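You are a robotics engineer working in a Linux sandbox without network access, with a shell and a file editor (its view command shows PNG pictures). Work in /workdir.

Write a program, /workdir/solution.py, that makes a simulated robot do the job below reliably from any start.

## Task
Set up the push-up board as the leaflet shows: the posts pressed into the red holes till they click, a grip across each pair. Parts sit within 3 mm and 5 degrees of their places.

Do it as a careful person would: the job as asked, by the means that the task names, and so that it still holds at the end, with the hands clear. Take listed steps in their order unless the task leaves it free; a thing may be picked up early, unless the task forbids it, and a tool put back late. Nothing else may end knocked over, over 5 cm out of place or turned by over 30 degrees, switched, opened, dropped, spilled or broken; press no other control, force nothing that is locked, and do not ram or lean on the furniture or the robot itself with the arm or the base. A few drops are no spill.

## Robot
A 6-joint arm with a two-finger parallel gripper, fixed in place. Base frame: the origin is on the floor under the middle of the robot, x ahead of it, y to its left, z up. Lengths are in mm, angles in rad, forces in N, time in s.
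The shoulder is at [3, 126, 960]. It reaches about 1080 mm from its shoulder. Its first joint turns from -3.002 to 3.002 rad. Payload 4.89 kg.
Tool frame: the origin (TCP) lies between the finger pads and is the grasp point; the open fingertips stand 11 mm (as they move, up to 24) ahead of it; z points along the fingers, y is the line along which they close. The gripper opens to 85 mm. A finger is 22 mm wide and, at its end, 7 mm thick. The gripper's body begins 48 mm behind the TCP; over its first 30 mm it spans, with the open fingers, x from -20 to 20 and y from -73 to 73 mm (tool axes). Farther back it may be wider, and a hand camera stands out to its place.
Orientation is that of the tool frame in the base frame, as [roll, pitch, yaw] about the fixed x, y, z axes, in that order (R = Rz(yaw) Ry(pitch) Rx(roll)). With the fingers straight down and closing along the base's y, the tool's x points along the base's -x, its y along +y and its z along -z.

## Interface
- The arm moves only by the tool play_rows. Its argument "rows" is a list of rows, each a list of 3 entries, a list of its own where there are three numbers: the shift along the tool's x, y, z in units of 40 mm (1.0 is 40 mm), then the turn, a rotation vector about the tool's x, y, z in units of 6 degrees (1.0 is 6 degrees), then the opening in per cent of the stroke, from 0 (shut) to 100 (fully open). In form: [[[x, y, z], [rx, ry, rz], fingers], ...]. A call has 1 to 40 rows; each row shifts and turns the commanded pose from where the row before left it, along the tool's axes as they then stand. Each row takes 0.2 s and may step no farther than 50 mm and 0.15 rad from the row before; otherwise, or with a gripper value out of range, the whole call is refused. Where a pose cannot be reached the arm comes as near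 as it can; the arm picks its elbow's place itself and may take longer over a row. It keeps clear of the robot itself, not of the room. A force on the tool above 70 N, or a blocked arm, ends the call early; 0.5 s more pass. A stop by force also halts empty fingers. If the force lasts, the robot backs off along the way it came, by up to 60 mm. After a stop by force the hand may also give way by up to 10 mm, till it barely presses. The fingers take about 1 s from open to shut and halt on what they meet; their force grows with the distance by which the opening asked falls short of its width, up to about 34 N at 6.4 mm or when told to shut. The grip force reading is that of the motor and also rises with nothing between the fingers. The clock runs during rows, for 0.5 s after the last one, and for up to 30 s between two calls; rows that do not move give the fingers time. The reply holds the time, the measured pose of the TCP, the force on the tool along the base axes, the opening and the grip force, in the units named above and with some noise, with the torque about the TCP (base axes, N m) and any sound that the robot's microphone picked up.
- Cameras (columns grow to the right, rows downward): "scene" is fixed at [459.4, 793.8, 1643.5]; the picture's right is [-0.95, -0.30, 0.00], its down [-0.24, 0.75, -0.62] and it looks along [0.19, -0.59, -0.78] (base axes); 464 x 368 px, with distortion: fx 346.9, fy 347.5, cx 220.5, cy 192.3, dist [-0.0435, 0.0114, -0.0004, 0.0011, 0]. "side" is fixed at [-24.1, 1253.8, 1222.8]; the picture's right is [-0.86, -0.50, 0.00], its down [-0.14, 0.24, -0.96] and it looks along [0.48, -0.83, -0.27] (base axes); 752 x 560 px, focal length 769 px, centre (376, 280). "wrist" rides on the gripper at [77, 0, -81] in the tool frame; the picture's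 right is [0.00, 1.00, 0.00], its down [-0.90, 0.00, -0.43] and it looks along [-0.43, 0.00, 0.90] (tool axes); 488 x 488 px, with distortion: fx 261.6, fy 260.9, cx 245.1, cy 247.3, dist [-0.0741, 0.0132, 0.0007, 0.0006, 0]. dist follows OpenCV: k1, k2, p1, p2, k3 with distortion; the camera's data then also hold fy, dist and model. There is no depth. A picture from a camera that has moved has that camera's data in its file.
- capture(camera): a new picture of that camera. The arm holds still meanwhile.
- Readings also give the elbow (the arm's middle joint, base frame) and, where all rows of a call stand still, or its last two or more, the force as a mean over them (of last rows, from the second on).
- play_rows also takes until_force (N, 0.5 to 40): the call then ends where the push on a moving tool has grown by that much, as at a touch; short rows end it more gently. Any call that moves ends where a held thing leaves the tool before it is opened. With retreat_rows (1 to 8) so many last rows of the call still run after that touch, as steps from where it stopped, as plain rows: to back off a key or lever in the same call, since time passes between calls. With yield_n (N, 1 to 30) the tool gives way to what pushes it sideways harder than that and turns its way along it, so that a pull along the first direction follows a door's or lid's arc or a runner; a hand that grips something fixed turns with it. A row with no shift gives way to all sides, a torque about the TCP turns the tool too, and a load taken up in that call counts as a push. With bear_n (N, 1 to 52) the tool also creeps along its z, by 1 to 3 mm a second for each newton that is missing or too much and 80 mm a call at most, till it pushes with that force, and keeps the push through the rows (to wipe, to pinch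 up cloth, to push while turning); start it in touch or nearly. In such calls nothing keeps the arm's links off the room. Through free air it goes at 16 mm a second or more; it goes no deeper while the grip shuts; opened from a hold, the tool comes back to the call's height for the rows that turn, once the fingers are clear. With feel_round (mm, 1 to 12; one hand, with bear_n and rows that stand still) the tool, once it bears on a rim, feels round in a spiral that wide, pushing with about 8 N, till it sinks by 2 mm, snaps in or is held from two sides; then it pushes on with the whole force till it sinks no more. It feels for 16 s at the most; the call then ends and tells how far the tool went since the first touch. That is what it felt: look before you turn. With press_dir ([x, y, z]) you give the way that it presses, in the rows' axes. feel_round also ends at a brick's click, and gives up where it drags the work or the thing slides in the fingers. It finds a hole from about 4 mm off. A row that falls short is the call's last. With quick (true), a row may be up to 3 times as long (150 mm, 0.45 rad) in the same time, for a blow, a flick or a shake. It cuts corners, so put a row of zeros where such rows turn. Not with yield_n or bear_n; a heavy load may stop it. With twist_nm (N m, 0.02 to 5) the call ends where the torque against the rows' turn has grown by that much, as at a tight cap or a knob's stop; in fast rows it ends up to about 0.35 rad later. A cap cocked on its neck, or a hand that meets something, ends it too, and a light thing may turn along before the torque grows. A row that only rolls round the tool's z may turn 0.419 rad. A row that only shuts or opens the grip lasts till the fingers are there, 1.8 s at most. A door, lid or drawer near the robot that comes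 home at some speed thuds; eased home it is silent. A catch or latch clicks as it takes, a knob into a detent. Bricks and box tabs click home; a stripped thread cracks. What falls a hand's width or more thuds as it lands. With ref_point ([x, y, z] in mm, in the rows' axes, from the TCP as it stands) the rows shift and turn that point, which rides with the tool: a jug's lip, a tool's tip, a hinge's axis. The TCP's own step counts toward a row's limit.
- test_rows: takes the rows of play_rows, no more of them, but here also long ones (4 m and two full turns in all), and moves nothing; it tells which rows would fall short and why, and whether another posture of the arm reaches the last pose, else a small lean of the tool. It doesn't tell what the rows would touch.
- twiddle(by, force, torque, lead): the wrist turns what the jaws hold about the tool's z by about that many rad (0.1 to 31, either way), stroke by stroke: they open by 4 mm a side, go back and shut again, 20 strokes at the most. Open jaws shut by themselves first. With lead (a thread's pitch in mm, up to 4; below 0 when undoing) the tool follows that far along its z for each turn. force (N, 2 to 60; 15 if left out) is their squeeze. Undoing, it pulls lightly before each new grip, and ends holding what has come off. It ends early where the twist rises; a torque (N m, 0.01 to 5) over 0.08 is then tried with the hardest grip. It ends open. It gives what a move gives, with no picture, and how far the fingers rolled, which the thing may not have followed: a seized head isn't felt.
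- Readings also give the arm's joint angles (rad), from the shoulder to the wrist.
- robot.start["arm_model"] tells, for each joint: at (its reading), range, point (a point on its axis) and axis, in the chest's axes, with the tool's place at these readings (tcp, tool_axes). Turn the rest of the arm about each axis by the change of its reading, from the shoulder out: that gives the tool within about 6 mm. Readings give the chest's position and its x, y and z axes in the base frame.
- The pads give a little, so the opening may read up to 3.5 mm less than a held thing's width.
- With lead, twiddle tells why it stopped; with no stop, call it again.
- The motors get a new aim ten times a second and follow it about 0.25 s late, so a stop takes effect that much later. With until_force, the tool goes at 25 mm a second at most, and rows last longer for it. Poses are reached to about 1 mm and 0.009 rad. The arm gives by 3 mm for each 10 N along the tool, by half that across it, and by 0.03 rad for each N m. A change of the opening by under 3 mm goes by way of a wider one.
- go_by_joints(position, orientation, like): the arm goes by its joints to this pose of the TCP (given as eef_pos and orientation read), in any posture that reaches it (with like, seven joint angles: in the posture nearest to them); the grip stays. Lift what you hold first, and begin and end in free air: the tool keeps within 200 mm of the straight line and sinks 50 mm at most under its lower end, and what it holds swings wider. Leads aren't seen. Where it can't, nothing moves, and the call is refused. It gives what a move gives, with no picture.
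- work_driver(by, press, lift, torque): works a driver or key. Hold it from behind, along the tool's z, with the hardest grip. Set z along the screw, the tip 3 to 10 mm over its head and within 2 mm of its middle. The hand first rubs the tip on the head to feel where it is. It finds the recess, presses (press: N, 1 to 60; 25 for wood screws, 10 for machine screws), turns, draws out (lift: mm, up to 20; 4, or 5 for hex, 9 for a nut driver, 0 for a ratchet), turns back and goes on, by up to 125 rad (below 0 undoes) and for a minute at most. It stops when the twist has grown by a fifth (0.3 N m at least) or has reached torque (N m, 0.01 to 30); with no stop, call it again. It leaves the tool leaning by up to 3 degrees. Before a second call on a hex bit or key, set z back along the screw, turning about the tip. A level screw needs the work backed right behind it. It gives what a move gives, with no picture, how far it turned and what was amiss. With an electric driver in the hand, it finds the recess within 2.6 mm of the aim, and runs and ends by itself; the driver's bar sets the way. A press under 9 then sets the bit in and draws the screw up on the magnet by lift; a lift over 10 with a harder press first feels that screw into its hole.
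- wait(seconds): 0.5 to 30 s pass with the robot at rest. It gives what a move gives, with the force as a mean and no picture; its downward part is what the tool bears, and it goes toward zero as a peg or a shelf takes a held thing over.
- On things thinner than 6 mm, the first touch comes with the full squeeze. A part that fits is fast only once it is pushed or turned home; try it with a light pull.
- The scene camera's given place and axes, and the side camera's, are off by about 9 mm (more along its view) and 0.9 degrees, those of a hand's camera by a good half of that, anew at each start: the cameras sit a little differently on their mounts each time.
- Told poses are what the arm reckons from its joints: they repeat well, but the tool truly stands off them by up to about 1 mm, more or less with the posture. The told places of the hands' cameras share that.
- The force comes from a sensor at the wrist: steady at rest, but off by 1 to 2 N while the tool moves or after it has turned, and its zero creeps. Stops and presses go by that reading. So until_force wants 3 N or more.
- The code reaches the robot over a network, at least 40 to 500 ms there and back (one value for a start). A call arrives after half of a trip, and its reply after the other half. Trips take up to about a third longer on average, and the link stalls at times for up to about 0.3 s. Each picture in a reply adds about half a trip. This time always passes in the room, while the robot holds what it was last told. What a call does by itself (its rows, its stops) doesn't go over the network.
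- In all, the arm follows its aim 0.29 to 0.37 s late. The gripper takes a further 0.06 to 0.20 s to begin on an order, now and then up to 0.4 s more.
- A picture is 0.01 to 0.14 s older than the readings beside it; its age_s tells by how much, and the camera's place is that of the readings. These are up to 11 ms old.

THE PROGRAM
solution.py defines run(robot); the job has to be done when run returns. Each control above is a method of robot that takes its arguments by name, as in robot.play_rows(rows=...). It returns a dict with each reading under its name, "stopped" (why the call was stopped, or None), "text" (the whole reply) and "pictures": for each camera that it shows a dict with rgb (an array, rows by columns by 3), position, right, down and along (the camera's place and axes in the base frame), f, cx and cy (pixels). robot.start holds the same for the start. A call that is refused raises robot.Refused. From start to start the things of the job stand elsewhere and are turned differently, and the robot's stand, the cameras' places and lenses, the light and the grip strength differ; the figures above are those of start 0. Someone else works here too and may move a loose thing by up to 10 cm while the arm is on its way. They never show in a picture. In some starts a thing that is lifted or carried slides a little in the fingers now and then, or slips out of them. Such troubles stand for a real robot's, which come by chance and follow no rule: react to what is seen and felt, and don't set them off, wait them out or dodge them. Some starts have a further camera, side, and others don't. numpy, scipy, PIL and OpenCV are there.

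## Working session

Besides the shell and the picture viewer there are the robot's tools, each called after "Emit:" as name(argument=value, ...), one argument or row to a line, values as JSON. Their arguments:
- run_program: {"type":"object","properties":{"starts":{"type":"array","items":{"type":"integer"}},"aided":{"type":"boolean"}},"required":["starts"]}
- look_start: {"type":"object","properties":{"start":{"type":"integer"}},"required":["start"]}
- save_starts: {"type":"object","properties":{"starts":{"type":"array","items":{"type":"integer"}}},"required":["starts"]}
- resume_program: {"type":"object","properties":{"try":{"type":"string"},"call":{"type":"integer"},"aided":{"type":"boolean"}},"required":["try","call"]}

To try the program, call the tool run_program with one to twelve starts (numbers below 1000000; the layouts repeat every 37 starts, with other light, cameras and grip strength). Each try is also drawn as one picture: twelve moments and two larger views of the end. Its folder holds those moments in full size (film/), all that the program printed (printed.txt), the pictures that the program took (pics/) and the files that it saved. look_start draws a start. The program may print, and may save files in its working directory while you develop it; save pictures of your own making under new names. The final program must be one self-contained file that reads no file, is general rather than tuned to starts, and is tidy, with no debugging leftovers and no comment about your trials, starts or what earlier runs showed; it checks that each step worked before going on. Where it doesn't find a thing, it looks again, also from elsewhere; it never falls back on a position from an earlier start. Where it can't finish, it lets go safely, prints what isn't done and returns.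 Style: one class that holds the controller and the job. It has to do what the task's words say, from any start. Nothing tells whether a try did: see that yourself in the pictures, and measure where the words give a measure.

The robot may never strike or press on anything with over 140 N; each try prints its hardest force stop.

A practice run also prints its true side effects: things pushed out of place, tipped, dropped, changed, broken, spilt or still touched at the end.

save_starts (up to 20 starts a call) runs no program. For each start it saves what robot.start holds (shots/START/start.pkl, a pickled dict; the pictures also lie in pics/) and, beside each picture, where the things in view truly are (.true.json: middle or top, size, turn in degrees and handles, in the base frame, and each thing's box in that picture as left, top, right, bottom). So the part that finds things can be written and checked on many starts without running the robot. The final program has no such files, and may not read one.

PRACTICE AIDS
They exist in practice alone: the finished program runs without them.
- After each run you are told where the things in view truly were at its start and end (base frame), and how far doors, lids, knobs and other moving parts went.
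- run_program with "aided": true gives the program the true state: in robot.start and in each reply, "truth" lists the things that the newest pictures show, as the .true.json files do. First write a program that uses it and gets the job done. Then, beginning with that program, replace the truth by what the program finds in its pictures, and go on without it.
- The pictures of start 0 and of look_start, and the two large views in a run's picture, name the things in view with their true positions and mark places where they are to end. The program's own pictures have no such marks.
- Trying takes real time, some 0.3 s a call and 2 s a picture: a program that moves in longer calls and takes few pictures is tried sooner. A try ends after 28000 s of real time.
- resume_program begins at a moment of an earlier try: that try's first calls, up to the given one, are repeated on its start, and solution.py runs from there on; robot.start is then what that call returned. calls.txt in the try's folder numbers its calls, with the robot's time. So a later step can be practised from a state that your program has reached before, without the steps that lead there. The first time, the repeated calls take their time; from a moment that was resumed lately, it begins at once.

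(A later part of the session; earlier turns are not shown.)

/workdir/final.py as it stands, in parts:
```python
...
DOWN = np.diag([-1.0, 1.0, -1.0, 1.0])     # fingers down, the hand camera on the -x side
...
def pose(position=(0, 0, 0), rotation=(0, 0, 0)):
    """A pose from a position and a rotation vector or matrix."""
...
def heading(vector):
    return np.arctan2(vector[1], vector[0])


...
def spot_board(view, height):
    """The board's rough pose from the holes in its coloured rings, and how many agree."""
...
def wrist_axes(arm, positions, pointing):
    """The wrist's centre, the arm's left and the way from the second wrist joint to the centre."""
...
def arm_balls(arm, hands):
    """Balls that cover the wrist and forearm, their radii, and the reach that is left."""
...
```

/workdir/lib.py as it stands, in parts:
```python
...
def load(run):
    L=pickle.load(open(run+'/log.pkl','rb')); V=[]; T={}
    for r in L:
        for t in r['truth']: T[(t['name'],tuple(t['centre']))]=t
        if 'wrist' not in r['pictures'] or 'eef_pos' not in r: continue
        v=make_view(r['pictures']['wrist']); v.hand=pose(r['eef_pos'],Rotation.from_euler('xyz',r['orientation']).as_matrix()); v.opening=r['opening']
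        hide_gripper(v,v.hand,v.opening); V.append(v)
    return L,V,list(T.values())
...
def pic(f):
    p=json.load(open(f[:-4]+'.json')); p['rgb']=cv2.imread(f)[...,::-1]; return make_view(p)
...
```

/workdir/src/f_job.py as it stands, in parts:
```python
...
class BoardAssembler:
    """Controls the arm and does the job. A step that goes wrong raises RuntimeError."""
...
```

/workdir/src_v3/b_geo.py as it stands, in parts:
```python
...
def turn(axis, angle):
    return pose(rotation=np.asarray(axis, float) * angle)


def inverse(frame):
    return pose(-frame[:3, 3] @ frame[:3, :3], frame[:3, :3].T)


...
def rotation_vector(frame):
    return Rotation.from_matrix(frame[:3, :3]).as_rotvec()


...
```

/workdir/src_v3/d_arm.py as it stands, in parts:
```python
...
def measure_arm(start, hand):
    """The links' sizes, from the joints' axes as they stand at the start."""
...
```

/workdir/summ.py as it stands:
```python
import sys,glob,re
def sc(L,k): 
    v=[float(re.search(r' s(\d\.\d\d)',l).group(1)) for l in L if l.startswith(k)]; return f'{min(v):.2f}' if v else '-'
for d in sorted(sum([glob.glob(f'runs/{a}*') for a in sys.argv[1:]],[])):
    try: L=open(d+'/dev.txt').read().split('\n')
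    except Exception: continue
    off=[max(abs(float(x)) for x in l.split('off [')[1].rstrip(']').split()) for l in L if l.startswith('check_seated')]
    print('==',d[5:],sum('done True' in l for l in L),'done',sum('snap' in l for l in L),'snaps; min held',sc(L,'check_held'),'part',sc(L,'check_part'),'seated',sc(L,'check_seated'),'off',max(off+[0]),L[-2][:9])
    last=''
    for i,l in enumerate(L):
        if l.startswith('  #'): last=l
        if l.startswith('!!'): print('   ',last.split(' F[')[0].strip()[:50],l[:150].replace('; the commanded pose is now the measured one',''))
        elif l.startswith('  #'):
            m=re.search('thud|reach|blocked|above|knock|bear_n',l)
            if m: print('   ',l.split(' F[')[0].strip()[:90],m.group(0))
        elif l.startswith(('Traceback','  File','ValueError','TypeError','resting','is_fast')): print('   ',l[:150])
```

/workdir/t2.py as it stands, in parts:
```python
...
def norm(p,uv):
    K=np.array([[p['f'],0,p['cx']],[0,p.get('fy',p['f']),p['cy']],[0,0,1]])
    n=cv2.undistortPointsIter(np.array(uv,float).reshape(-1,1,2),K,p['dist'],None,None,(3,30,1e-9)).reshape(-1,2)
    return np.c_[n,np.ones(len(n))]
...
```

Emit:
run_program(
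  starts=[114,199,201,204,207,217,219,185,190,195,196,202],
)

```text
start 114: the program ran to its end; ended at 341 s after 139 calls; force stops 0; side effects: none; picture: runs/018_start114/film.png
truly, at the start (base frame, mm): handle grip middle [489.0, -141.0, 757.0], turned 123.0 degrees; handle grip middle [642.0, -181.0, 757.0], turned 61.0 degrees; handle post middle [380.0, 620.0, 784.0], turned -118.0 degrees; handle post middle [376.0, 409.0, 784.0], turned 70.0 degrees; handle post middle [808.0, 435.0, 784.0], turned -177.0 degrees; handle post middle [551.0, 631.0, 784.0], turned -177.0 degrees; leaflet middle [796.0, 124.0, 873.0], turned -93.0 degrees; push-up board middle [530.0, 250.0, 752.0], turned -90.0 degrees; light switch rocker middle [550.0, -386.0, 1143.0], turned to 7.0 degrees (shut -7.0, open 7.0)
truly, at the end (base frame, mm): handle grip middle [530.0, 7.0, 836.0], turned -180.0 degrees; handle grip middle [531.0, 493.0, 836.0], turned 180.0 degrees; handle post middle [585.0, 493.0, 790.0], turned -145.0 degrees; handle post middle [474.0, 7.0, 790.0], turned 21.0 degrees; handle post middle [584.0, 7.0, 790.0], turned 153.0 degrees; handle post middle [475.0, 493.0, 790.0], turned 139.0 degrees; push-up board middle [530.0, 250.0, 752.0], turned -90.0 degrees
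truly, parts that move: light switch rocker turns from -7 (shut) to 7 (open) degrees: 7 at the start, 7 to 7 on the way, 7 at the end
right grip: the grip did not go home
the board is set up

start 199: the program ran to its end; ended at 267 s after 120 calls; force stops 0; side effects: none; picture: runs/018_start199/film.png
truly, at the start (base frame, mm): handle grip middle [560.0, -166.0, 757.0], turned 28.0 degrees; handle grip middle [790.0, -138.0, 757.0], turned -3.0 degrees; handle post middle [454.0, 576.0, 784.0], turned 138.0 degrees; handle post middle [474.0, 264.0, 784.0], turned -125.0 degrees; handle post middle [490.0, 345.0, 784.0], turned -16.0 degrees; handle post middle [479.0, 424.0, 784.0], turned -142.0 degrees; light switch rocker middle [650.0, -386.0, 1143.0], turned to 7.0 degrees (shut -7.0, open 7.0)
truly, at the end (base frame, mm): handle grip middle [629.0, 8.0, 836.0], turned 0.0 degrees; handle grip middle [630.0, 493.0, 836.0], turned 0.0 degrees; handle post middle [684.0, 493.0, 790.0], turned 124.0 degrees; handle post middle [574.0, 7.0, 790.0], turned -155.0 degrees; handle post middle [684.0, 7.0, 790.0], turned -61.0 degrees; handle post middle [574.0, 493.0, 790.0], turned -157.0 degrees; push-up board middle [629.0, 250.0, 752.0], turned -90.0 degrees; leaflet middle [850.0, 277.0, 873.0], turned -89.0 degrees
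truly, parts that move: light switch rocker turns from -7 (shut) to 7 (open) degrees: 7 at the start, 7 to 7 on the way, 7 at the end
the board is set up

start 201: the program ran to its end; ended at 320 s after 135 calls; force stops 0; side effects: none; picture: runs/018_start201/film.png
truly, at the start (base frame, mm): handle grip middle [502.0, -288.0, 757.0], turned -160.0 degrees; handle grip middle [674.0, -176.0, 757.0], turned 156.0 degrees; handle post middle [870.0, 469.0, 784.0], turned -159.0 degrees; handle post middle [412.0, 437.0, 784.0], turned -6.0 degrees; handle post middle [410.0, 534.0, 784.0], turned 116.0 degrees; handle post middle [734.0, 500.0, 784.0], turned -154.0 degrees; leaflet middle [798.0, 170.0, 873.0], turned -91.0 degrees; push-up board middle [580.0, 200.0, 752.0], turned -90.0 degrees
truly, at the end (base frame, mm): handle grip middle [580.0, 443.0, 836.0], turned 179.0 degrees; handle grip middle [579.0, -43.0, 836.0], turned 180.0 degrees; handle post middle [524.0, -43.0, 790.0], turned -174.0 degrees; handle post middle [634.0, -43.0, 790.0], turned -51.0 degrees; handle post middle [634.0, 443.0, 790.0], turned 101.0 degrees; handle post middle [524.0, 443.0, 790.0], turned -155.0 degrees; push-up board middle [579.0, 200.0, 752.0], turned -90.0 degrees; leaflet middle [798.0, 170.0, 873.0], turned -91.0 degrees
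truly, parts that move: light switch rocker turns from -7 (shut) to 7 (open) degrees: 7 at the start, 7 to 7 on the way, 7 at the end
the board is set up

start 204: the program ran to its end; ended at 131 s after 98 calls; force stops 0; side effects: none; picture: runs/018_start204/film.png
truly, at the start (base frame, mm): handle grip middle [435.0, -74.0, 757.0], turned 75.0 degrees; handle grip middle [681.0, -174.0, 757.0], turned 7.0 degrees; handle post middle [414.0, 664.0, 784.0], turned 43.0 degrees; handle post middle [798.0, 540.0, 784.0], turned -146.0 degrees; handle post middle [545.0, 683.0, 784.0], turned 102.0 degrees; handle post middle [835.0, 636.0, 784.0], turned -103.0 degrees
truly, at the end (base frame, mm): handle grip middle [435.0, -74.0, 757.0], turned 75.0 degrees; handle grip middle [681.0, -174.0, 757.0], turned 7.0 degrees; handle post middle [414.0, 664.0, 784.0], turned 43.0 degrees; handle post middle [798.0, 540.0, 784.0], turned -146.0 degrees; handle post middle [545.0, 683.0, 784.0], turned 102.0 degrees; handle post middle [835.0, 636.0, 784.0], turned -103.0 degrees; push-up board middle [580.0, 300.0, 752.0], turned -90.0 degrees; leaflet middle [847.0, 261.0, 873.0], turned -91.0 degrees
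far left post: the arm fell short
far left post: the arm fell short
far left post: the arm fell short
far left post: the arm fell short
far left post: the arm fell short
far left post: the arm fell short
far left post: the arm fell short
far left post: the arm fell short
far left post: the arm fell short
far left post: the arm fell short
far left post: the arm fell short
far left post: the arm fell short
near left post: the arm fell short
near left post: the arm fell short
near left post: the arm fell short
near left post: the arm fell short
near left post: the arm fell short
near left post: the arm fell short
near left post: the arm fell short
near left post: the arm fell short
near left post: the arm fell short
near left post: the arm fell short
near left post: the arm fell short
near left post: the arm fell short
far right post: the arm fell short
far right post: the arm fell short
far right post: the arm fell short
far right post: the arm fell short
far right post: the arm fell short
far right post: the arm fell short
far right post: the arm fell short
far right post: the arm fell short
far right post: the arm fell short
far right post: the arm fell short
far right post: the arm fell short
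far right post: the arm fell short
near right post: the arm fell short
near right post: the arm fell short
near right post: the arm fell short
near right post: the arm fell short
near right post: the arm fell short
near right post: the arm fell short
near right post: the arm fell short
near right post: the arm fell short
near right post: the arm fell short
near right post: the arm fell short
near right post: the arm fell short
near right post: the arm fell short
not done: far left post, near left post, left grip, far right post, near right post, right grip

start 207: the program ran to its end; ended at 331 s after 123 calls; force stops 0; side effects: none; picture: runs/018_start207/film.png
truly, at the start (base frame, mm): handle grip middle [424.0, -189.0, 757.0], turned 156.0 degrees; handle grip middle [681.0, -173.0, 757.0], turned 174.0 degrees; handle post middle [386.0, 232.0, 784.0], turned 47.0 degrees; handle post middle [387.0, 499.0, 784.0], turned 66.0 degrees; handle post middle [705.0, 511.0, 784.0], turned -88.0 degrees; handle post middle [715.0, 572.0, 784.0], turned -61.0 degrees; push-up board middle [530.0, 250.0, 752.0], turned -90.0 degrees; leaflet middle [780.0, 252.0, 873.0], turned -95.0 degrees
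truly, at the end (base frame, mm): handle grip middle [529.0, 493.0, 836.0], turned 180.0 degrees; handle grip middle [530.0, 7.0, 836.0], turned -180.0 degrees; handle post middle [474.0, 7.0, 790.0], turned 17.0 degrees; handle post middle [584.0, 7.0, 790.0], turned 20.0 degrees; handle post middle [474.0, 493.0, 790.0], turned -13.0 degrees; handle post middle [584.0, 493.0, 790.0], turned -91.0 degrees; push-up board middle [529.0, 250.0, 752.0], turned -90.0 degrees; leaflet middle [780.0, 252.0, 873.0], turned -95.0 degrees
truly, parts that move: light switch rocker turns from -7 (shut) to 7 (open) degrees: 7 at the start, 7 to 7 on the way, 7 at the end
the board is set up

start 217: the program ran to its end; ended at 353 s after 150 calls; force stops 0; side effects: none; picture: runs/018_start217/film.png
truly, at the start (base frame, mm): handle grip middle [650.0, -422.0, 757.0], turned -128.0 degrees; handle grip middle [751.0, -276.0, 757.0], turned -3.0 degrees; handle post middle [464.0, 477.0, 784.0], turned 131.0 degrees; handle post middle [474.0, 273.0, 784.0], turned -51.0 degrees; handle post middle [478.0, 120.0, 784.0], turned 42.0 degrees; handle post middle [779.0, 464.0, 784.0], turned -23.0 degrees; push-up board middle [630.0, 100.0, 752.0], turned -90.0 degrees
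truly, at the end (base frame, mm): handle grip middle [630.0, 342.0, 836.0], turned 0.0 degrees; handle grip middle [629.0, -143.0, 836.0], turned 0.0 degrees; handle post middle [685.0, 343.0, 790.0], turned 116.0 degrees; handle post middle [684.0, -143.0, 790.0], turned -94.0 degrees; handle post middle [574.0, -143.0, 790.0], turned 8.0 degrees; handle post middle [575.0, 343.0, 790.0], turned -39.0 degrees; push-up board middle [629.0, 100.0, 752.0], turned -90.0 degrees
truly, parts that move: light switch rocker turns from -7 (shut) to 7 (open) degrees: 7 at the start, 7 to 7 on the way, 7 at the end
near left post: the post has slid in the fingers
near left post: the post did not go home
the board is set up

start 219: the program ran to its end; ended at 309 s after 129 calls; force stops 0; side effects: none; picture: runs/018_start219/film.png
truly, at the start (base frame, mm): handle grip middle [493.0, -180.0, 757.0], turned 63.0 degrees; handle grip middle [788.0, -143.0, 757.0], turned -163.0 degrees; handle post middle [784.0, 497.0, 784.0], turned -149.0 degrees; handle post middle [535.0, 538.0, 789.0], turned -90.0 degrees; handle post middle [422.0, 379.0, 784.0], turned -94.0 degrees; handle post middle [723.0, 568.0, 784.0], turned 165.0 degrees; light switch rocker middle [600.0, -436.0, 1143.0], turned to 7.0 degrees (shut -7.0, open 7.0)
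truly, at the end (base frame, mm): handle grip middle [579.0, -43.0, 836.0], turned -180.0 degrees; handle grip middle [579.0, 442.0, 836.0], turned 180.0 degrees; handle post middle [634.0, -43.0, 790.0], turned -117.0 degrees; handle post middle [525.0, 443.0, 790.0], turned -105.0 degrees; handle post middle [524.0, -43.0, 790.0], turned -140.0 degrees; handle post middle [635.0, 443.0, 790.0], turned 166.0 degrees; push-up board middle [579.0, 200.0, 752.0], turned -90.0 degrees; leaflet middle [808.0, 228.0, 873.0], turned -87.0 degrees
truly, parts that move: light switch rocker turns from -7 (shut) to 7 (open) degrees: 7 at the start, 7 to 7 on the way, 7 at the end
the board is set up

start 185: the program ran to its end; ended at 339 s after 152 calls; force stops 0; side effects: none; picture: runs/018_start185/film.png
truly, at the start (base frame, mm): handle grip middle [620.0, -316.0, 757.0], turned -89.0 degrees; handle grip middle [881.0, -284.0, 757.0], turned 135.0 degrees; handle post middle [568.0, 554.0, 784.0], turned -153.0 degrees; handle post middle [685.0, 538.0, 789.0], turned -90.0 degrees; handle post middle [587.0, 330.0, 784.0], turned -13.0 degrees; handle post middle [593.0, 475.0, 784.0], turned -76.0 degrees; push-up board middle [730.0, 200.0, 752.0], turned -90.0 degrees
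truly, at the end (base frame, mm): handle grip middle [730.0, 445.0, 836.0], turned 0.0 degrees; handle grip middle [730.0, -41.0, 836.0], turned -180.0 degrees; handle post middle [785.0, 445.0, 790.0], turned 161.0 degrees; handle post middle [675.0, 445.0, 790.0], turned -90.0 degrees; handle post middle [674.0, -41.0, 790.0], turned -47.0 degrees; handle post middle [784.0, -41.0, 790.0], turned -117.0 degrees; push-up board middle [729.0, 202.0, 752.0], turned -90.0 degrees; leaflet middle [993.0, 221.0, 873.0], turned -94.0 degrees
truly, parts that move: light switch rocker turns from -7 (shut) to 7 (open) degrees: 7 at the start, 7 to 7 on the way, 7 at the end
far left post: the post has slid in the fingers
left grip: the grip was halted on its way
left grip: the grip was halted on its way
the board is set up

start 190: the program ran to its end; ended at 336 s after 151 calls; force stops 0; side effects: none; picture: runs/018_start190/film.png
truly, at the start (base frame, mm): handle grip middle [439.0, -170.0, 757.0], turned -97.0 degrees; handle grip middle [589.0, -240.0, 757.0], turned -43.0 degrees; handle post middle [733.0, 472.0, 784.0], turned -137.0 degrees; handle post middle [831.0, 515.0, 784.0], turned 93.0 degrees; handle post middle [425.0, 271.0, 784.0], turned -89.0 degrees; handle post middle [435.0, 369.0, 784.0], turned -51.0 degrees; push-up board middle [580.0, 200.0, 752.0], turned -90.0 degrees; leaflet middle [805.0, 201.0, 873.0], turned -94.0 degrees
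truly, at the end (base frame, mm): handle grip middle [581.0, -43.0, 836.0], turned 0.0 degrees; handle grip middle [579.0, 443.0, 836.0], turned 0.0 degrees; handle post middle [524.0, 443.0, 790.0], turned 178.0 degrees; handle post middle [634.0, 443.0, 790.0], turned 123.0 degrees; handle post middle [525.0, -43.0, 790.0], turned -119.0 degrees; handle post middle [635.0, -43.0, 790.0], turned -96.0 degrees; push-up board middle [580.0, 200.0, 752.0], turned -90.0 degrees; leaflet middle [805.0, 201.0, 873.0], turned -94.0 degrees
truly, parts that move: light switch rocker turns from -7 (shut) to 7 (open) degrees: 7 at the start, 7 to 7 on the way, 7 at the end
left grip: the grip is not where it was seen
the board is set up

start 195: the program ran to its end; ended at 316 s after 145 calls; force stops 0; side effects: none; picture: runs/018_start195/film.png
truly, at the start (base frame, mm): handle grip middle [529.0, -106.0, 757.0], turned 30.0 degrees; handle grip middle [731.0, -178.0, 757.0], turned 175.0 degrees; handle post middle [800.0, 607.0, 784.0], turned -163.0 degrees; handle post middle [471.0, 622.0, 784.0], turned -85.0 degrees; handle post middle [812.0, 442.0, 784.0], turned -61.0 degrees; handle post middle [477.0, 521.0, 784.0], turned 93.0 degrees; push-up board middle [630.0, 250.0, 752.0], turned -90.0 degrees
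truly, at the end (base frame, mm): handle grip middle [628.0, 7.0, 836.0], turned 0.0 degrees; handle grip middle [629.0, 493.0, 836.0], turned -180.0 degrees; handle post middle [684.0, 7.0, 790.0], turned 167.0 degrees; handle post middle [684.0, 493.0, 790.0], turned -99.0 degrees; handle post middle [574.0, 7.0, 790.0], turned -91.0 degrees; handle post middle [574.0, 493.0, 790.0], turned 78.0 degrees; push-up board middle [629.0, 250.0, 752.0], turned -90.0 degrees
truly, parts that move: light switch rocker turns from -7 (shut) to 7 (open) degrees: 7 at the start, 7 to 7 on the way, 7 at the end
right grip: the grip did not go home
the board is set up

start 196: the program ran to its end; ended at 423 s after 150 calls; force stops 0; side effects: none; picture: runs/018_start196/film.png
truly, at the start (base frame, mm): handle grip middle [437.0, -275.0, 757.0], turned 78.0 degrees; handle grip middle [746.0, -267.0, 757.0], turned 102.0 degrees; handle post middle [362.0, 430.0, 784.0], turned -115.0 degrees; handle post middle [392.0, 220.0, 784.0], turned 174.0 degrees; handle post middle [797.0, 369.0, 757.0], turned 66.0 degrees; handle post middle [712.0, 431.0, 757.0], turned 88.0 degrees; leaflet middle [789.0, 76.0, 873.0], turned -96.0 degrees; push-up board middle [530.0, 100.0, 752.0], turned -90.0 degrees; light switch rocker middle [550.0, -536.0, 1143.0], turned to 7.0 degrees (shut -7.0, open 7.0)
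truly, at the end (base frame, mm): handle grip middle [530.0, -143.0, 836.0], turned 180.0 degrees; handle grip middle [529.0, 342.0, 836.0], turned -180.0 degrees; handle post middle [584.0, 343.0, 790.0], turned -144.0 degrees; handle post middle [474.0, 343.0, 790.0], turned -171.0 degrees; handle post middle [474.0, -143.0, 790.0], turned 79.0 degrees; handle post middle [584.0, -143.0, 790.0], turned 138.0 degrees; push-up board middle [529.0, 100.0, 752.0], turned -90.0 degrees; leaflet middle [789.0, 76.0, 873.0], turned -96.0 degrees
truly, parts that move: light switch rocker turns from -7 (shut) to 7 (open) degrees: 7 at the start, 7 to 7 on the way, 7 at the end
the board is set up

start 202: the program ran to its end; ended at 312 s after 132 calls; force stops 0; side effects: none; picture: runs/018_start202/film.png
truly, at the start (base frame, mm): handle grip middle [682.0, -119.0, 757.0], turned 26.0 degrees; handle grip middle [761.0, -242.0, 757.0], turned -153.0 degrees; handle post middle [559.0, 615.0, 784.0], turned -66.0 degrees; handle post middle [967.0, 443.0, 784.0], turned 72.0 degrees; handle post middle [563.0, 350.0, 784.0], turned -51.0 degrees; handle post middle [873.0, 599.0, 784.0], turned -54.0 degrees; light switch rocker middle [750.0, -386.0, 1143.0], turned to 7.0 degrees (shut -7.0, open 7.0)
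truly, at the end (base frame, mm): handle grip middle [728.0, 6.0, 836.0], turned 0.0 degrees; handle grip middle [729.0, 493.0, 836.0], turned -180.0 degrees; handle post middle [784.0, 493.0, 790.0], turned -80.0 degrees; handle post middle [673.0, 7.0, 790.0], turned 59.0 degrees; handle post middle [783.0, 7.0, 790.0], turned -81.0 degrees; handle post middle [674.0, 493.0, 790.0], turned -39.0 degrees; push-up board middle [729.0, 250.0, 752.0], turned -90.0 degrees; leaflet middle [977.0, 171.0, 873.0], turned -84.0 degrees
truly, parts that move: light switch rocker turns from -7 (shut) to 7 (open) degrees: 7 at the start, 7 to 7 on the way, 7 at the end
near right post: the post has slid in the fingers
the board is set up
```

```bash
cd /workdir; head -22 runs/018_start204/dev.txt | cut -c1-330; head -12 runs/018_start204/calls.txt | cut -c1-200; python3 - <<'E'
import pickle
s=pickle.load(open('/workdir/shots/19/start.pkl','rb')); print(s['text'][:700])
E
python3 summ.py 018 | grep -v 'fell short' | cut -c1-170
```

```text
route [0.0s] 1
  #1 t2.2 n18  [204.0, 356.8, 1041.0] F[-0.3, -0.1, 0.1] w85.3 g0.0 out of reach, approached as far as the arm can: row 5 (row 5: the arm would meet the robot's body; short by 12.0 mm and 0.0 rad)
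!! far left post: the arm fell short 
  #2 t3.5 n1  [204.0, 356.9, 1040.9] F[-0.1, 0.0, 0.3] w85.3 g0.1
route [0.0s] 1
  #3 t4.8 n14  [204.0, 356.9, 1040.9] F[-0.2, 0.1, 0.4] w85.3 g0.1 out of reach, approached as far as the arm can: row 1 (row 1: the arm would meet the robot's body; short by 38.0 mm and 0.017 rad)
!! far left post: the arm fell short 
  #4 t6.1 n1  [204.0, 356.9, 1040.9] F[-0.3, 0.0, 0.2] w85.3 g0.1
route [0.0s] 1
  #5 t7.5 n14  [204.0, 356.9, 1040.9] F[-0.3, -0.1, 0.1] w85.3 g0.1 out of reach, approached as far as the arm can: row 1 (row 1: the arm would meet the robot's body; short by 38.0 mm and 0.017 rad)
!! far left post: the arm fell short 
  #6 t8.8 n1  [204.0, 356.9, 1040.9] F[-0.3, 0.1, 0.1] w85.3 g0.0
route [0.0s] 1
  #7 t10.1 n14  [204.0, 356.9, 1040.9] F[0.3, 0.3, 0.1] w85.3 g0.0 out of reach, approached as far as the arm can: row 1 (row 1: the arm would meet the robot's body; short by 38.0 mm and 0.017 rad)
!! far left post: the arm fell short 
  #8 t11.4 n1  [204.0, 356.9, 1040.9] F[0.0, 0.3, 0.0] w85.3 g0.2
route [0.0s] 1
  #9 t12.7 n14  [204.0, 356.9, 1040.9] F[-0.3, 0.1, -0.1] w85.3 g0.1 out of reach, approached as far as the arm can: row 1 (row 1: the arm would meet the robot's body; short by 38.0 mm and 0.017 rad)
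!! far left post: the arm fell short 
  #10 t14.0 n1  [204.0, 356.9, 1040.9] F[-0.1, 0.1, 0.1] w85.3 g0.0
route [0.0s] 1
  #11 t15.4 n14  [204.0, 356.9, 1040.9] F[-0.1, 0.3, 0.2] w85.3 g0.1 out of reach, approached as far as the arm can: row 1 (row 1: the arm would meet the robot's body; short by 38.0 mm and 0.017 rad)
1 2.2 s play_rows
2 3.5 s play_rows
3 4.8 s play_rows
4 6.1 s play_rows
5 7.5 s play_rows
6 8.8 s play_rows
7 10.1 s play_rows
8 11.4 s play_rows
9 12.7 s play_rows
10 14.0 s play_rows
11 15.4 s play_rows
12 16.7 s play_rows
time: 0.0
eef_pos: [606.9, 90.0, 987.4]
orientation: [-3.141, 0.0, -3.142]
ft_force: [0.0, 0.0, 0.0]
moment: [0.0, 0.0, 0.0]
opening: 85.1
finger_force: 0.0
joint angles: [-0.08, 0.178, 0.0, 1.782, 1.96, 1.571, -0.08]
elbow: [134.9, 1.0, 1378.0]
chest position: [0.3, 0.0, 960.1]
chest axes: [[1.0, 0.0, 0.0], [0.0, 1.0, 0.0], [0.0, 0.0, 1.0]]
== 018_start114 6 done 4 snaps; min held 0.42 part 0.50 seated 0.61 off 2.2 cpu 30.36
    #124 t318.8 n4 {'until_force': 6} [529.5, 7.0, 869 !! right grip: the grip did not go home 
== 018_start185 6 done 4 snaps; min held 0.51 part 0.59 seated 0.59 off 2.4 cpu 36.42
    #20 t51.4 n3 {'until_force': 6} [568.1, 556.2, 817 !! far left post: the post has slid in the fingers 
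    #58 t130.9 n8 {'until_force': 6} [668.5, -151.6, 7 !! left grip: the grip was halted on its way 
    #63 t138.7 n8 {'until_force': 6} [668.7, -150.5, 8 !! left grip: the grip was halted on its way 
    #86 t194.9 n3 {'bear_n': 10, 'feel_round': 4, 'press_dir': [-0.170167849078474, -0.0015694 bear_n
== 018_start190 6 done 4 snaps; min held 0.49 part 0.64 seated 0.61 off 1.6 cpu 34.62
    #53 capture !! left grip: the grip is not where it was seen grip [ 586.3 -237.2  756. ] ax[ 0.73 -0.68  0.  ] s0.11
== 018_start195 6 done 4 snaps; min held 0.42 part 0.56 seated 0.65 off 1.5 cpu 41.32
    #127 t288.7 n4 {'until_force': 6} [642.1, 7.0, 890 !! right grip: the grip did not go home 
    #137 t304.4 n3 {'bear_n': 10, 'feel_round': 4, 'press_dir': [0.02599707076567654, 0.005590 bear_n
== 018_start196 6 done 4 snaps; min held 0.41 part 0.51 seated 0.62 off 2.0 cpu 52.79
    resting_hand [6.3s] [497.4 100.1 792. ] rv[  0.  175.3   0. ]
    resting_hand [6.1s] [496.  100.1 792.6] rv[  0. 168.   0.]
== 018_start199 6 done 4 snaps; min held 0.40 part 0.51 seated 0.57 off 1.6 cpu 29.89
== 018_start201 6 done 4 snaps; min held 0.47 part 0.51 seated 0.54 off 2.6 cpu 31.32
== 018_start202 6 done 4 snaps; min held 0.45 part 0.49 seated 0.55 off 1.7 cpu 31.48
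    #101 t260.7 n5 {'until_force': 6} [675.5, 8.9, 844 !! near right post: the post has slid in the fingers 
== 018_start204 0 done 0 snaps; min held - part - seated - off 0 cpu 1.237
    #1 t2.2 n18  [204.0, 356.8, 1041.0] reach
    #3 t4.8 n14  [204.0, 356.9, 1040.9] reach
    #5 t7.5 n14  [204.0, 356.9, 1040.9] reach
    #7 t10.1 n14  [204.0, 356.9, 1040.9] reach
    #9 t12.7 n14  [204.0, 356.9, 1040.9] reach
    #11 t15.4 n14  [204.0, 356.9, 1040.9] reach
    #13 t18.0 n14  [204.0, 356.9, 1040.9] reach
    #15 t20.6 n14  [204.0, 356.9, 1040.9] reach
    #17 t23.3 n14  [204.0, 356.9, 1040.9] reach
    #19 t25.9 n14  [204.0, 356.9, 1040.9] reach
    #21 t28.5 n14  [204.0, 356.9, 1040.9] reach
    #23 t31.2 n14  [204.0, 356.9, 1040.9] reach
    #25 t33.8 n14  [204.0, 356.9, 1040.9] reach
    #27 t36.4 n14  [204.0, 356.9, 1040.9] reach
    #29 t39.1 n14  [204.0, 356.9, 1040.9] reach
    #31 t41.7 n14  [204.0, 356.9, 1040.9] reach
    #33 t44.3 n14  [204.0, 356.9, 1040.9] reach
    #35 t47.0 n14  [204.0, 356.9, 1040.9] reach
    #37 t49.6 n14  [204.0, 356.9, 1040.9] reach
    #39 t52.2 n14  [204.0, 356.9, 1040.9] reach
    #41 t54.9 n14  [204.0, 356.9, 1040.9] reach
    #43 t57.5 n14  [204.0, 356.9, 1040.9] reach
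    #45 t60.1 n14  [204.0, 356.9, 1040.9] reach
    #47 t62.8 n14  [204.0, 356.9, 1040.9] reach
    #49 t65.4 n14  [204.0, 356.9, 1040.9] reach
    #51 t68.0 n14  [204.0, 356.9, 1040.9] reach
    #53 t70.7 n14  [204.0, 356.9, 1040.9] reach
    #55 t73.3 n14  [204.0, 356.9, 1040.9] reach
    #57 t75.9 n14  [204.0, 356.9, 1040.9] reach
    #59 t78.6 n14  [204.0, 356.9, 1040.9] reach
    #61 t81.2 n14  [204.0, 356.9, 1040.9] reach
    #63 t83.8 n14  [204.0, 356.9, 1040.9] reach
    #65 t86.5 n14  [204.0, 356.9, 1040.9] reach
    #67 t89.1 n14  [204.0, 356.9, 1040.9] reach
    #69 t91.8 n14  [204.0, 356.9, 1040.9] reach
    #71 t94.4 n14  [204.0, 356.9, 1040.9] reach
    #73 t97.0 n14  [204.0, 356.9, 1040.9] reach
    #75 t99.7 n14  [204.0, 356.9, 1040.9] reach
    #77 t102.3 n14  [204.0, 356.9, 1040.9] reach
    #79 t104.9 n14  [204.0, 356.9, 1040.9] reach
    #81 t107.5 n14  [204.0, 356.9, 1040.9] reach
    #83 t110.2 n14  [204.0, 356.9, 1040.9] reach
    #85 t112.8 n14  [204.0, 356.9, 1040.9] reach
    #87 t115.5 n14  [204.0, 356.9, 1040.9] reach
    #89 t118.1 n14  [204.0, 356.9, 1040.9] reach
    #91 t120.7 n14  [204.0, 356.9, 1040.9] reach
    #93 t123.4 n14  [204.0, 356.9, 1040.9] reach
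    #95 t126.0 n14  [204.0, 356.9, 1040.9] reach
== 018_start207 6 done 4 snaps; min held 0.39 part 0.57 seated 0.63 off 1.9 cpu 31.48
== 018_start217 6 done 4 snaps; min held 0.35 part 0.51 seated 0.57 off 2.3 cpu 34.13
    #37 t92.4 n8 {'until_force': 6} [763.1, 389.6, 802 !! near left post: the post has slid in the fingers 
    #52 t142.6 n3 {'bear_n': 10, 'feel_round': 4, 'press_dir': [0.002999995500002025, 0.001592 bear_n
    is_fast [0.0s] False
    #58 t149.2 n4 {'until_force': 6} [571.0, 337.7, 83 !! near left post: the post did not go home 
== 018_start219 6 done 4 snaps; min held 0.39 part 0.55 seated 0.55 off 1.6 cpu 34.48
```

```bash
cd /workdir && cat > t32.py <<'E'
from lib import *
for name in ('scene','side','wrist'):
    f=f'runs/018_start204/pics/000_{name}.png'
    if glob.glob(f):
        v=pic(f); b,c=spot_board(v,764); print(name,c,None if b is None else (b[:3,3].round(),np.degrees(heading(b[:3,0])).round()))
E
python3 t32.py; python3 - <<'E'
import cv2,numpy as np,glob
ims=[cv2.imread(f) for f in sorted(glob.glob('/workdir/runs/018_start204/pics/000_*.png'))]
cv2.imwrite('/workdir/v/a.png',np.hstack([cv2.resize(i,None,fx=420/i.shape[0],fy=420/i.shape[0]) for i in ims]))
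E
```

```text
scene 12 (array([588., 273., 764.]), np.float64(0.0))
side 8 (array([612., 282., 764.]), np.float64(1.0))
wrist 0 None
```

View /workdir/v/a.png

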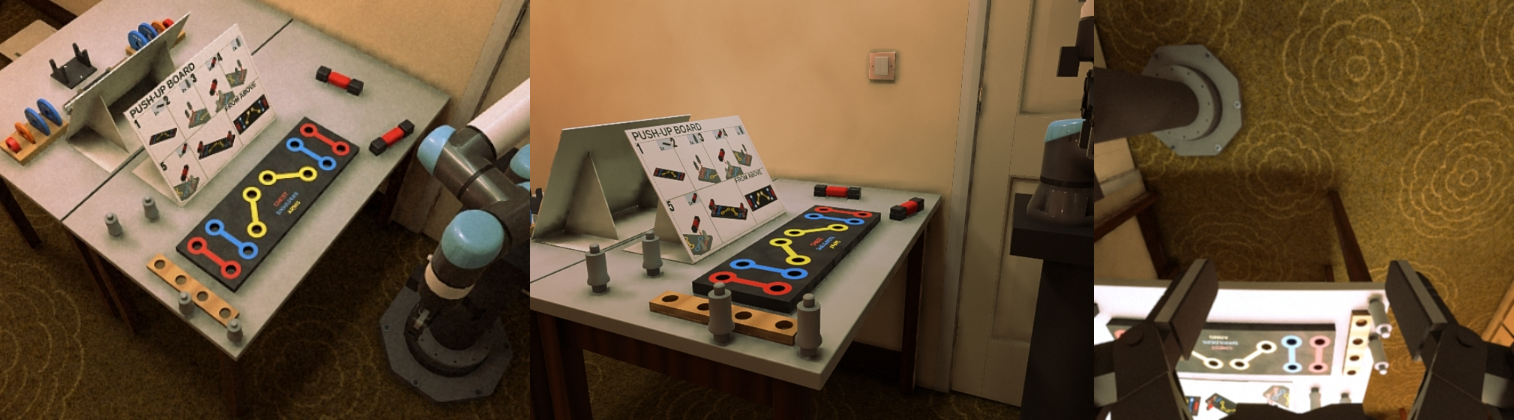

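Emit:
save_starts(
  starts=[204,301,302,303,304,305,306,307,308,309,310,311,312,313,314,315,316,317,318,319],
)

```text
shots/204: start.pkl, pics/000_scene.true.json, pics/000_wrist.true.json, pics/000_side.true.json
shots/301: start.pkl, pics/000_scene.true.json, pics/000_wrist.true.json, pics/000_side.true.json
shots/302: start.pkl, pics/000_scene.true.json, pics/000_wrist.true.json, pics/000_side.true.json
shots/303: start.pkl, pics/000_scene.true.json, pics/000_wrist.true.json, pics/000_side.true.json
shots/304: start.pkl, pics/000_scene.true.json, pics/000_wrist.true.json, pics/000_side.true.json
shots/305: start.pkl, pics/000_scene.true.json, pics/000_wrist.true.json, pics/000_side.true.json
shots/306: start.pkl, pics/000_scene.true.json, pics/000_wrist.true.json, pics/000_side.true.json
shots/307: start.pkl, pics/000_scene.true.json, pics/000_wrist.true.json, pics/000_side.true.json
shots/308: start.pkl, pics/000_scene.true.json, pics/000_wrist.true.json, pics/000_side.true.json
shots/309: start.pkl, pics/000_scene.true.json, pics/000_wrist.true.json, pics/000_side.true.json
shots/310: start.pkl, pics/000_scene.true.json, pics/000_wrist.true.json, pics/000_side.true.json
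shots/311: start.pkl, pics/000_scene.true.json, pics/000_wrist.true.json, pics/000_side.true.json
shots/312: start.pkl, pics/000_scene.true.json, pics/000_wrist.true.json, pics/000_side.true.json
shots/313: start.pkl, pics/000_scene.true.json, pics/000_wrist.true.json, pics/000_side.true.json
shots/314: start.pkl, pics/000_scene.true.json, pics/000_wrist.true.json, pics/000_side.true.json
shots/315: start.pkl, pics/000_scene.true.json, pics/000_wrist.true.json, pics/000_side.true.json
shots/316: start.pkl, pics/000_scene.true.json, pics/000_wrist.true.json, pics/000_side.true.json
shots/317: start.pkl, pics/000_scene.true.json, pics/000_wrist.true.json, pics/000_side.true.json
shots/318: start.pkl, pics/000_scene.true.json, pics/000_wrist.true.json, pics/000_side.true.json
shots/319: start.pkl, pics/000_scene.true.json, pics/000_wrist.true.json, pics/000_side.true.json
```

```bash
cd /workdir && cat > t33.py <<'E'
from lib import *
import os
P=[]
for n in sorted(int(x) for x in os.listdir('shots')):
    st=pickle.load(open(f'shots/{n}/start.pkl','rb')); P.append((n,*np.round(st['eef_pos']).astype(int).tolist()))
print(P)
st=pickle.load(open('shots/204/start.pkl','rb')); J=BoardAssembler(SimpleNamespace(start=st,Refused=KeyError)); print(J.arm, st['joint angles'], st['eef_pos'], st['orientation'])
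print({k:np.round(v,2).tolist() for k,v in st['arm_model'].items() if not isinstance(v,str)})
for p in (st['eef_pos'],(204,356.8,1041)):
    b,r,s=arm_balls(J.arm,(pose(p)@DOWN)[None]); print(np.c_[b[0],np.linalg.norm((b[0]-J.arm.base)[:,:2],axis=1)][:21].round().astype(int).tolist())
E
python3 t33.py; grep -l "robot's body" runs/*/dev.txt | head; grep -h "robot's body" runs/01[0-7]*/dev.txt | cut -c1-220 | head
```

```text
[(0, 470, 333, 997), (1, 627, 13, 1047), (2, 363, 271, 1079), (3, 518, 150, 1069), (4, 600, -198, 993), (5, 553, 86, 1081), (6, 335, 339, 1016), (7, 557, 56, 1044), (8, 519, 211, 1028), (9, 328, 420, 1035), (10, 288, 437, 1003), (11, 350, 360, 1008), (12, 627, -141, 1078), (13, 308, 363, 1030), (14, 411, -136, 1066), (15, 546, 277, 1029), (16, 407, 235, 1031), (17, 558, -52, 1069), (18, 455, -217, 1068), (19, 607, 90, 987), (20, 337, 305, 1043), (21, 525, -63, 1051), (22, 450, 253, 1080), (23, 172, 418, 1090), (24, 383, 482, 1065), (25, 493, -128, 1054), (26, 558, 63, 989), (27, 558, 54, 1028), (28, 593, -83, 1019), (29, 334, 362, 1003), (30, 529, 185, 1033), (31, 488, 396, 1075), (32, 426, 265, 1047), (33, 556, 184, 1052), (34, 430, 456, 1086), (35, 338, 513, 992), (36, 558, 50, 1064), (204, 89, 502, 1031), (301, 216, 385, 1000), (302, 556, 138, 985), (303, 372, 447, 984), (304, 457, -65, 1006), (305, 458, -182, 1079), (306, 440, -30, 1000), (307, 368, 263, 1048), (308, 477, -131, 1026), (309, 490, 392, 1019), (310, 462, 254, 1024), (311, 228, 436, 1006), (312, 406, 339, 1055), (313, 539, 103, 1062), (314, 525, 196, 1032), (315, 266, 460, 998), (316, 492, 372, 1068), (317, 542, 197, 1013), (318, 526, 269, 1065), (319, 540, 238, 1040)]
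namespace(base=array([ 60. ,  -0.2, 960. ]), upper=np.float64(424.9914069318678), fore=np.float64(392.0554263535691), fore_offset=np.float64(6.97474), offset=np.float64(134.00422), wrist=np.float64(100.01932999999997), hand=np.float64(241.94916637299795), roll_limit=np.float64(2.93433), roll_zero=np.float64(3.1401194783484723)) [1.243, 0.021, 0.0, 1.84, 1.859, 1.571, 1.243] [89.1, 501.8, 1031.3] [-3.14, 0.0, -3.142]
runs/011_start11/dev.txt
runs/011_start26/dev.txt
runs/018_start204/dev.txt
  #98 t257.4 n6  [456.8, -132.5, 815.5] F[0.7, 0.2, 0.4] w56.0 g0.0 out of reach, approached as far as the arm can: row 2 (row 2: the arm would meet the robot's body; short by 13.0 mm and 0.0 rad)
  #100 t259.7 n6  [456.9, -132.6, 815.4] F[0.7, -0.4, 0.0] w56.0 g0.1 out of reach, approached as far as the arm can: row 1 (row 1: the arm would meet the robot's body; short by 15.0 mm and 0.0 rad)
  #88 t198.5 n6  [459.7, -84.6, 814.2] F[-0.3, 0.5, 0.1] w56.0 g0.1 out of reach, approached as far as the arm can: row 1 (row 1: the arm would meet the robot's body; short by 7.0 mm and 0.0 rad)
  #90 t200.3 n7  [459.8, -84.7, 814.3] F[-0.3, 0.9, 0.1] w56.0 g0.0 out of reach, approached as far as the arm can: row 1 (row 1: the arm would meet the robot's body; short by 10.0 mm and 0.0 rad)Traceback (most recent call last):
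  File "/workdir/t33.py", line 8, in <module>
    print({k:np.round(v,2).tolist() for k,v in st['arm_model'].items() if not isinstance(v,str)})
             ~~~~~~~~^^^^^
    return _wrapfunc(a, 'round', decimals=decimals, out=out)
    return _wrapit(obj, method, *args, **kwds)
    result = getattr(arr, method)(*args, **kwds)
numpy._core._exceptions._UFuncOutputCastingError: Cannot cast ufunc 'multiply' output from dtype('float64') to dtype('bool') with casting rule 'same_kind'
```

```bash
cd /workdir && cat build.sh && cat src/a_head.py src/b_geo.py src/d_arm.py > solution.py && cat >> solution.py <<'E'

import re, pickle
def run(robot):
    st=robot.start
    here=pose(st['eef_pos'],Rotation.from_euler('xyz',st['orientation']).as_matrix())
    arm=measure_arm(st,here)
    def at(r,az,z,lean=0,side=0): return pose((arm.base[0]+r*np.cos(az),r*np.sin(az),z),az*Z)@turn(X,side)@turn(Y,-lean)@DOWN
    a0=heading(here[:3,3]-arm.base)
    out=[]; log=open('dev.txt','w')
    for az in np.radians([-40,-20,0,20,45,68,90,110]):
      for z,lean,side in [(z,0,0) for z in (780,860,950,1040,1150)]+[(800,0.4,0),(800,0.8,0),(800,-0.4,0),(1000,0.45,0),(1000,-0.45,0),(900,0,0.45),(900,0,-0.45)]:
        r0=640 if lean>0 else 540
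        way=[at(540,a,here[2,3]) for a in np.linspace(a0,az,5)]+[at(r0,az,z,lean,side)]+[at(r,az,z,lean,side) for r in r0-12*np.arange(1,33)]
        rows=[]; aim=here
        for h in way:
            s=inverse(aim)@h; aim=h
            rows.append([(s[:3,3]/40).tolist(),(np.degrees(rotation_vector(s))/6).tolist(),100.0])
        t=robot.test_rows(rows=rows)['text']
        m=re.search(r'row (\d+)',t)
        k=int(m.group(1)) if m else None
        out.append((az,z,lean,side,k,way,t))
        print(round(np.degrees(az)),z,lean,side,None if k is None else np.linalg.norm((way[k-1][:3,3]-arm.base)[:2]).round(),t[:170].replace('\n',' '),file=log,flush=True)
    pickle.dump((arm,out),open('probe.pkl','wb'))
E
```

```text
#!/bin/bash
cd /workdir; cat src/[a-f]_*.py > final.py
if [ "$1" = final ]; then cp final.py solution.py; else cat final.py src/z_dev.py > solution.py; fi
python3 -m py_compile solution.py && wc -l solution.py
```

Emit:
run_program(
  starts=[204],
  aided=true,
)

```text
start 204: the program ran to its end; ended at 40 s after 96 calls; force stops 0; side effects: none; picture: runs/020_start204/film.png
truly, at the start (base frame, mm): handle grip middle [435.0, -74.0, 757.0], turned 75.0 degrees; handle grip middle [681.0, -174.0, 757.0], turned 7.0 degrees; handle post middle [414.0, 664.0, 784.0], turned 43.0 degrees; handle post middle [798.0, 540.0, 784.0], turned -146.0 degrees; handle post middle [545.0, 683.0, 784.0], turned 102.0 degrees; handle post middle [835.0, 636.0, 784.0], turned -103.0 degrees
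truly, at the end (base frame, mm): handle grip middle [435.0, -74.0, 757.0], turned 75.0 degrees; handle grip middle [681.0, -174.0, 757.0], turned 7.0 degrees; handle post middle [414.0, 664.0, 784.0], turned 43.0 degrees; handle post middle [798.0, 540.0, 784.0], turned -146.0 degrees; handle post middle [545.0, 683.0, 784.0], turned 102.0 degrees; handle post middle [835.0, 636.0, 784.0], turned -103.0 degrees
```

```bash
cd /workdir && ./build.sh >/dev/null; head -3 runs/020_start204/dev.txt; python3 - <<'E'
from lib import *
import re
arm,out=pickle.load(open('runs/020_start204/probe.pkl','rb'))
rows={}
for az,z,lean,side,k,way,t in out:
    if k is None: s='none'
    else:
        h=way[k-1]; b,r,_=arm_balls(arm,h[None]); d=np.linalg.norm((b[0]-arm.base)[:,:2],axis=1)
        why='B' if 'body' in t.split(';')[0] else '?'
        s=f"{np.linalg.norm((h[:3,3]-arm.base)[:2]):.0f}/{d[:12].min():.0f}{why}" + ('!' if k<7 else '')
    rows.setdefault((z,lean,side),[]).append(s)
for k,v in rows.items(): print(k,v)
print({re.sub(r'[\d.]+','N',o[-1][:110]) for o in out})
st=pickle.load(open('shots/204/start.pkl','rb'))
print({k:np.round(np.array(v,float),2).tolist() for k,v in st['arm_model'].items() if not isinstance(v,str)})
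E
```

```text
-40 780 0 0 264.0 would fall short: row 29, 30, 31, 32, 33, 34, 35, 36, 37, 38 (row 29: the arm would meet the robot's body; short by 8.0 mm and 0.0 rad; no clear posture reaches the last 
-40 860 0 0 204.0 would fall short: row 34, 35, 36, 37, 38 (row 34: the arm would meet the robot's body; short by 8.0 mm and 0.0 rad; no clear posture reaches the last pose from here; it d
-40 950 0 0 180.0 would fall short: row 36, 37, 38 (row 36: the arm would meet the robot's body; short by 9.0 mm and 0.0 rad; no clear posture reaches the last pose from here; it does with
(780, 0, 0) ['264/128B', '264/128B', '264/128B', '264/128B', '264/128B', '264/128B', '264/128B', '264/128B']
(860, 0, 0) ['204/55B', '204/55B', '204/55B', '204/55B', '204/55B', '276/142B', '288/156B', '312/182B']
(950, 0, 0) ['180/24B', '180/24B', '180/24B', '180/24B', '180/24B', '348/222B', '348/222B', '384/260B']
(1040, 0, 0) ['156/24B', '156/24B', '156/24B', '156/24B', '156/23B', '372/248B', '372/248B', '420/298B']
(1150, 0, 0) ['none', 'none', 'none', 'none', 'none', '384/260B', '384/260B', '432/311B']
(800, 0.4, 0) ['364/141B', '364/141B', '364/141B', '364/141B', '364/141B', '364/141B', '364/141B', '364/141B']
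(800, 0.8, 0) ['424/137B', '424/137B', '424/137B', '424/137B', '424/137B', '424/137B', '424/137B', '424/137B']
(800, -0.4, 0) ['180/146B', 'none', 'none', 'none', 'none', '168/132B', '156/118B', '168/132B']
(1000, 0.45, 0) ['none', 'none', 'none', 'none', 'none', '436/211B', '436/211B', '472/251B']
(1000, -0.45, 0) ['none', 'none', 'none', 'none', 'none', '252/240B', '264/253B', '300/292B']
(900, 0, 0.45) ['204/95B', '204/95B', '204/95B', '204/95B', '204/95B', '204/95B', '300/194B', '300/194B']
(900, 0, -0.45) ['168/48B', '168/48B', '168/48B', '168/48B', '264/151B', '288/177B', '312/201B', '348/239B']
{'would fall short: row N, N, N, N, N, N, N, N, N, N, N, N, N, N, N, N, N (row N: the arm woul', 'would fall short: row N, N, N, N, N, N, N, N, N, N, N, N, N (row N: the arm would meet the robot', 'would fall short: row N, N, N, N, N, N, N, N, N, N, N, N, N, N, N, N, N, N, N (row N: the ', 'would fall short: row N, N, N, N, N, N, N, N, N, N, N, N, N, N, N, N, N, N, N, N, N, N, ', 'would fall short: row N, N, N, N, N, N, N, N, N, N, N, N, N, N (row N: the arm would meet the r', "would fall short: row N, N, N, N, N (row N: the arm would meet the robot's body; short by N mm and N", "would fall short: row N, N (row N: the arm would meet the robot's body; short by N mm and N rad; no cle", "would fall short: row N, N, N, N, N, N, N, N, N, N, N (row N: the arm would meet the robot's body;", "would fall short: row N, N, N (row N: the arm would meet the robot's body; short by N mm and N rad; no", "would fall short: row N, N, N, N, N, N, N, N, N, N (row N: the arm would meet the robot's body; sho", 'would fall short: row N, N, N, N, N, N, N, N, N, N, N, N, N, N, N (row N: the arm would meet t', "would fall short: row N (row N: the arm would meet the robot's body; short by N mm and N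 rad; no clear p", "would fall short: row N, N, N, N, N, N, N, N, N (row N: the arm would meet the robot's body; short b", "would fall short: row N, N, N, N, N, N, N, N, N, N, N, N (row N: the arm would meet the robot's b", 'would fall short: row N, N, N, N, N, N, N, N, N, N, N, N, N, N, N, N (row N: the arm would me', "would fall short: row N, N, N (row N: the arm would meet the robot's body; short by N mm and N rad; n", 'would fall short: row N, N, N, N, N, N, N, N, N, N, N, N, N, N, N, N, N, N, N, N (row N: ', 'every row is in reach'}
{'at': [1.24, 0.02, 0.0, 1.84, 1.86, 1.57, 1.24], 'range': [[-2.97, 2.97], [-1.66, 1.95], [0.0, 0.0], [0.03, 2.86], [-1.15, 4.76], [-2.97, 2.97], [-3.05, 3.05]], 'point': [[60.0, 0.0, 0.0], [-70.7, 44.4, 0.0], [-70.7, 44.4, 0.0], [56.3, 10.7, 424.9], [177.2, 366.5, 313.1], [56.9, 407.3, 313.1], [89.1, 501.9, 213.0]], 'axis': [[0.0, 0.0, 1.0], [-0.95, 0.32, 0.0], [0.0, 0.0, 0.0], [-0.95, 0.32, 0.0], [0.95, -0.32, 0.0], [-0.32, -0.95, 0.0], [-0.0, -0.0, -1.0]], 'slides': [0.0, 0.0, 0.0, 0.0, 0.0, 0.0, 0.0], 'tcp': [89.1, 501.8, 71.0], 'tool_axes': [[-1.0, -0.0, 0.0], [-0.0, 1.0, -0.0], [-0.0, -0.0, -1.0]]}
```

```bash
cd /workdir && python3 - <<'E'
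from lib import *
arm,out=pickle.load(open('runs/020_start204/probe.pkl','rb'))
def upper(h):
    b,_,_=arm_balls(arm,h[None]); c,left,_=wrist_axes(arm,h[None,:3,3],h[None,:3,2]); e=b[0,12]; left=left[0]
    fwd=np.cross(left,Z)
    return np.degrees(heading(fwd)), np.degrees(np.arctan2((e-arm.base)@fwd,(e-arm.base)[2])), (e+131*left).round()
for az,z,lean,side,k,way,t in out:
    if np.degrees(az)>30:
        h=way[k-1] if k else way[-1]
        d=np.linalg.norm((arm_balls(arm,h[None])[0][0]-arm.base)[:12,:2],axis=1).min()
        if k is None or d>150 or z>900: print(round(np.degrees(az)),z,lean,side,'hit' if k else 'ok',*np.round(upper(h)[:2]),upper(h)[2])
E
```

```text
45 950 0 0 hit -3.0 -61.0 [-303.  157. 1167.]
45 1040 0 0 hit -14.0 -65.0 [-280.  227. 1140.]
45 1150 0 0 ok -14.0 -57.0 [-252.  220. 1191.]
45 800 -0.4 0 ok 13.0 -17.0 [ -89.  108. 1367.]
45 1000 0.45 0 ok -18.0 -72.0 [-285.  254. 1088.]
45 1000 -0.45 0 ok 14.0 -37.0 [-224.   70. 1298.]
45 900 0 -0.45 hit 39.0 -22.0 [-149.    9. 1355.]
68 950 0 0 hit 45.0 -18.0 [-130.    4. 1364.]
68 1040 0 0 hit 47.0 -19.0 [-134.   -6. 1362.]
68 1150 0 0 hit 48.0 -18.0 [-130.   -4. 1364.]
68 1000 0.45 0 hit 44.0 -18.0 [-132.    5. 1363.]
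68 1000 -0.45 0 hit 46.0 -19.0 [-135.   -4. 1362.]
68 900 0 -0.45 hit 62.0 -17.0 [-119.  -44. 1367.]
90 860 0 0 hit 62.0 -19.0 [-127.  -59. 1362.]
90 950 0 0 hit 67.0 -18.0 [-118.  -68. 1364.]
90 1040 0 0 hit 69.0 -19.0 [-118.  -78. 1362.]
90 1150 0 0 hit 70.0 -18.0 [-115.  -75. 1364.]
90 1000 0.45 0 hit 66.0 -18.0 [-120.  -67. 1363.]
90 1000 -0.45 0 hit 69.0 -17.0 [-114.  -66. 1367.]
90 900 0 0.45 hit 46.0 -19.0 [-133.   -1. 1363.]
90 900 0 -0.45 hit 85.0 -12.0 [ -86.  -78. 1375.]
110 860 0 0 hit 85.0 -14.0 [ -87.  -88. 1373.]
110 950 0 0 hit 90.0 -12.0 [ -79.  -85. 1376.]
110 1040 0 0 hit 91.0 -11.0 [ -76.  -86. 1377.]
110 1150 0 0 hit 92.0 -11.0 [ -75.  -86. 1377.]
110 1000 0.45 0 hit 89.0 -12.0 [ -80.  -84. 1376.]
110 1000 -0.45 0 hit 91.0 -11.0 [ -77.  -84. 1377.]
110 900 0 0.45 hit 66.0 -19.0 [-121.  -67. 1363.]
110 900 0 -0.45 hit 105.0 -6.0 [ -61.  -82. 1382.]
```

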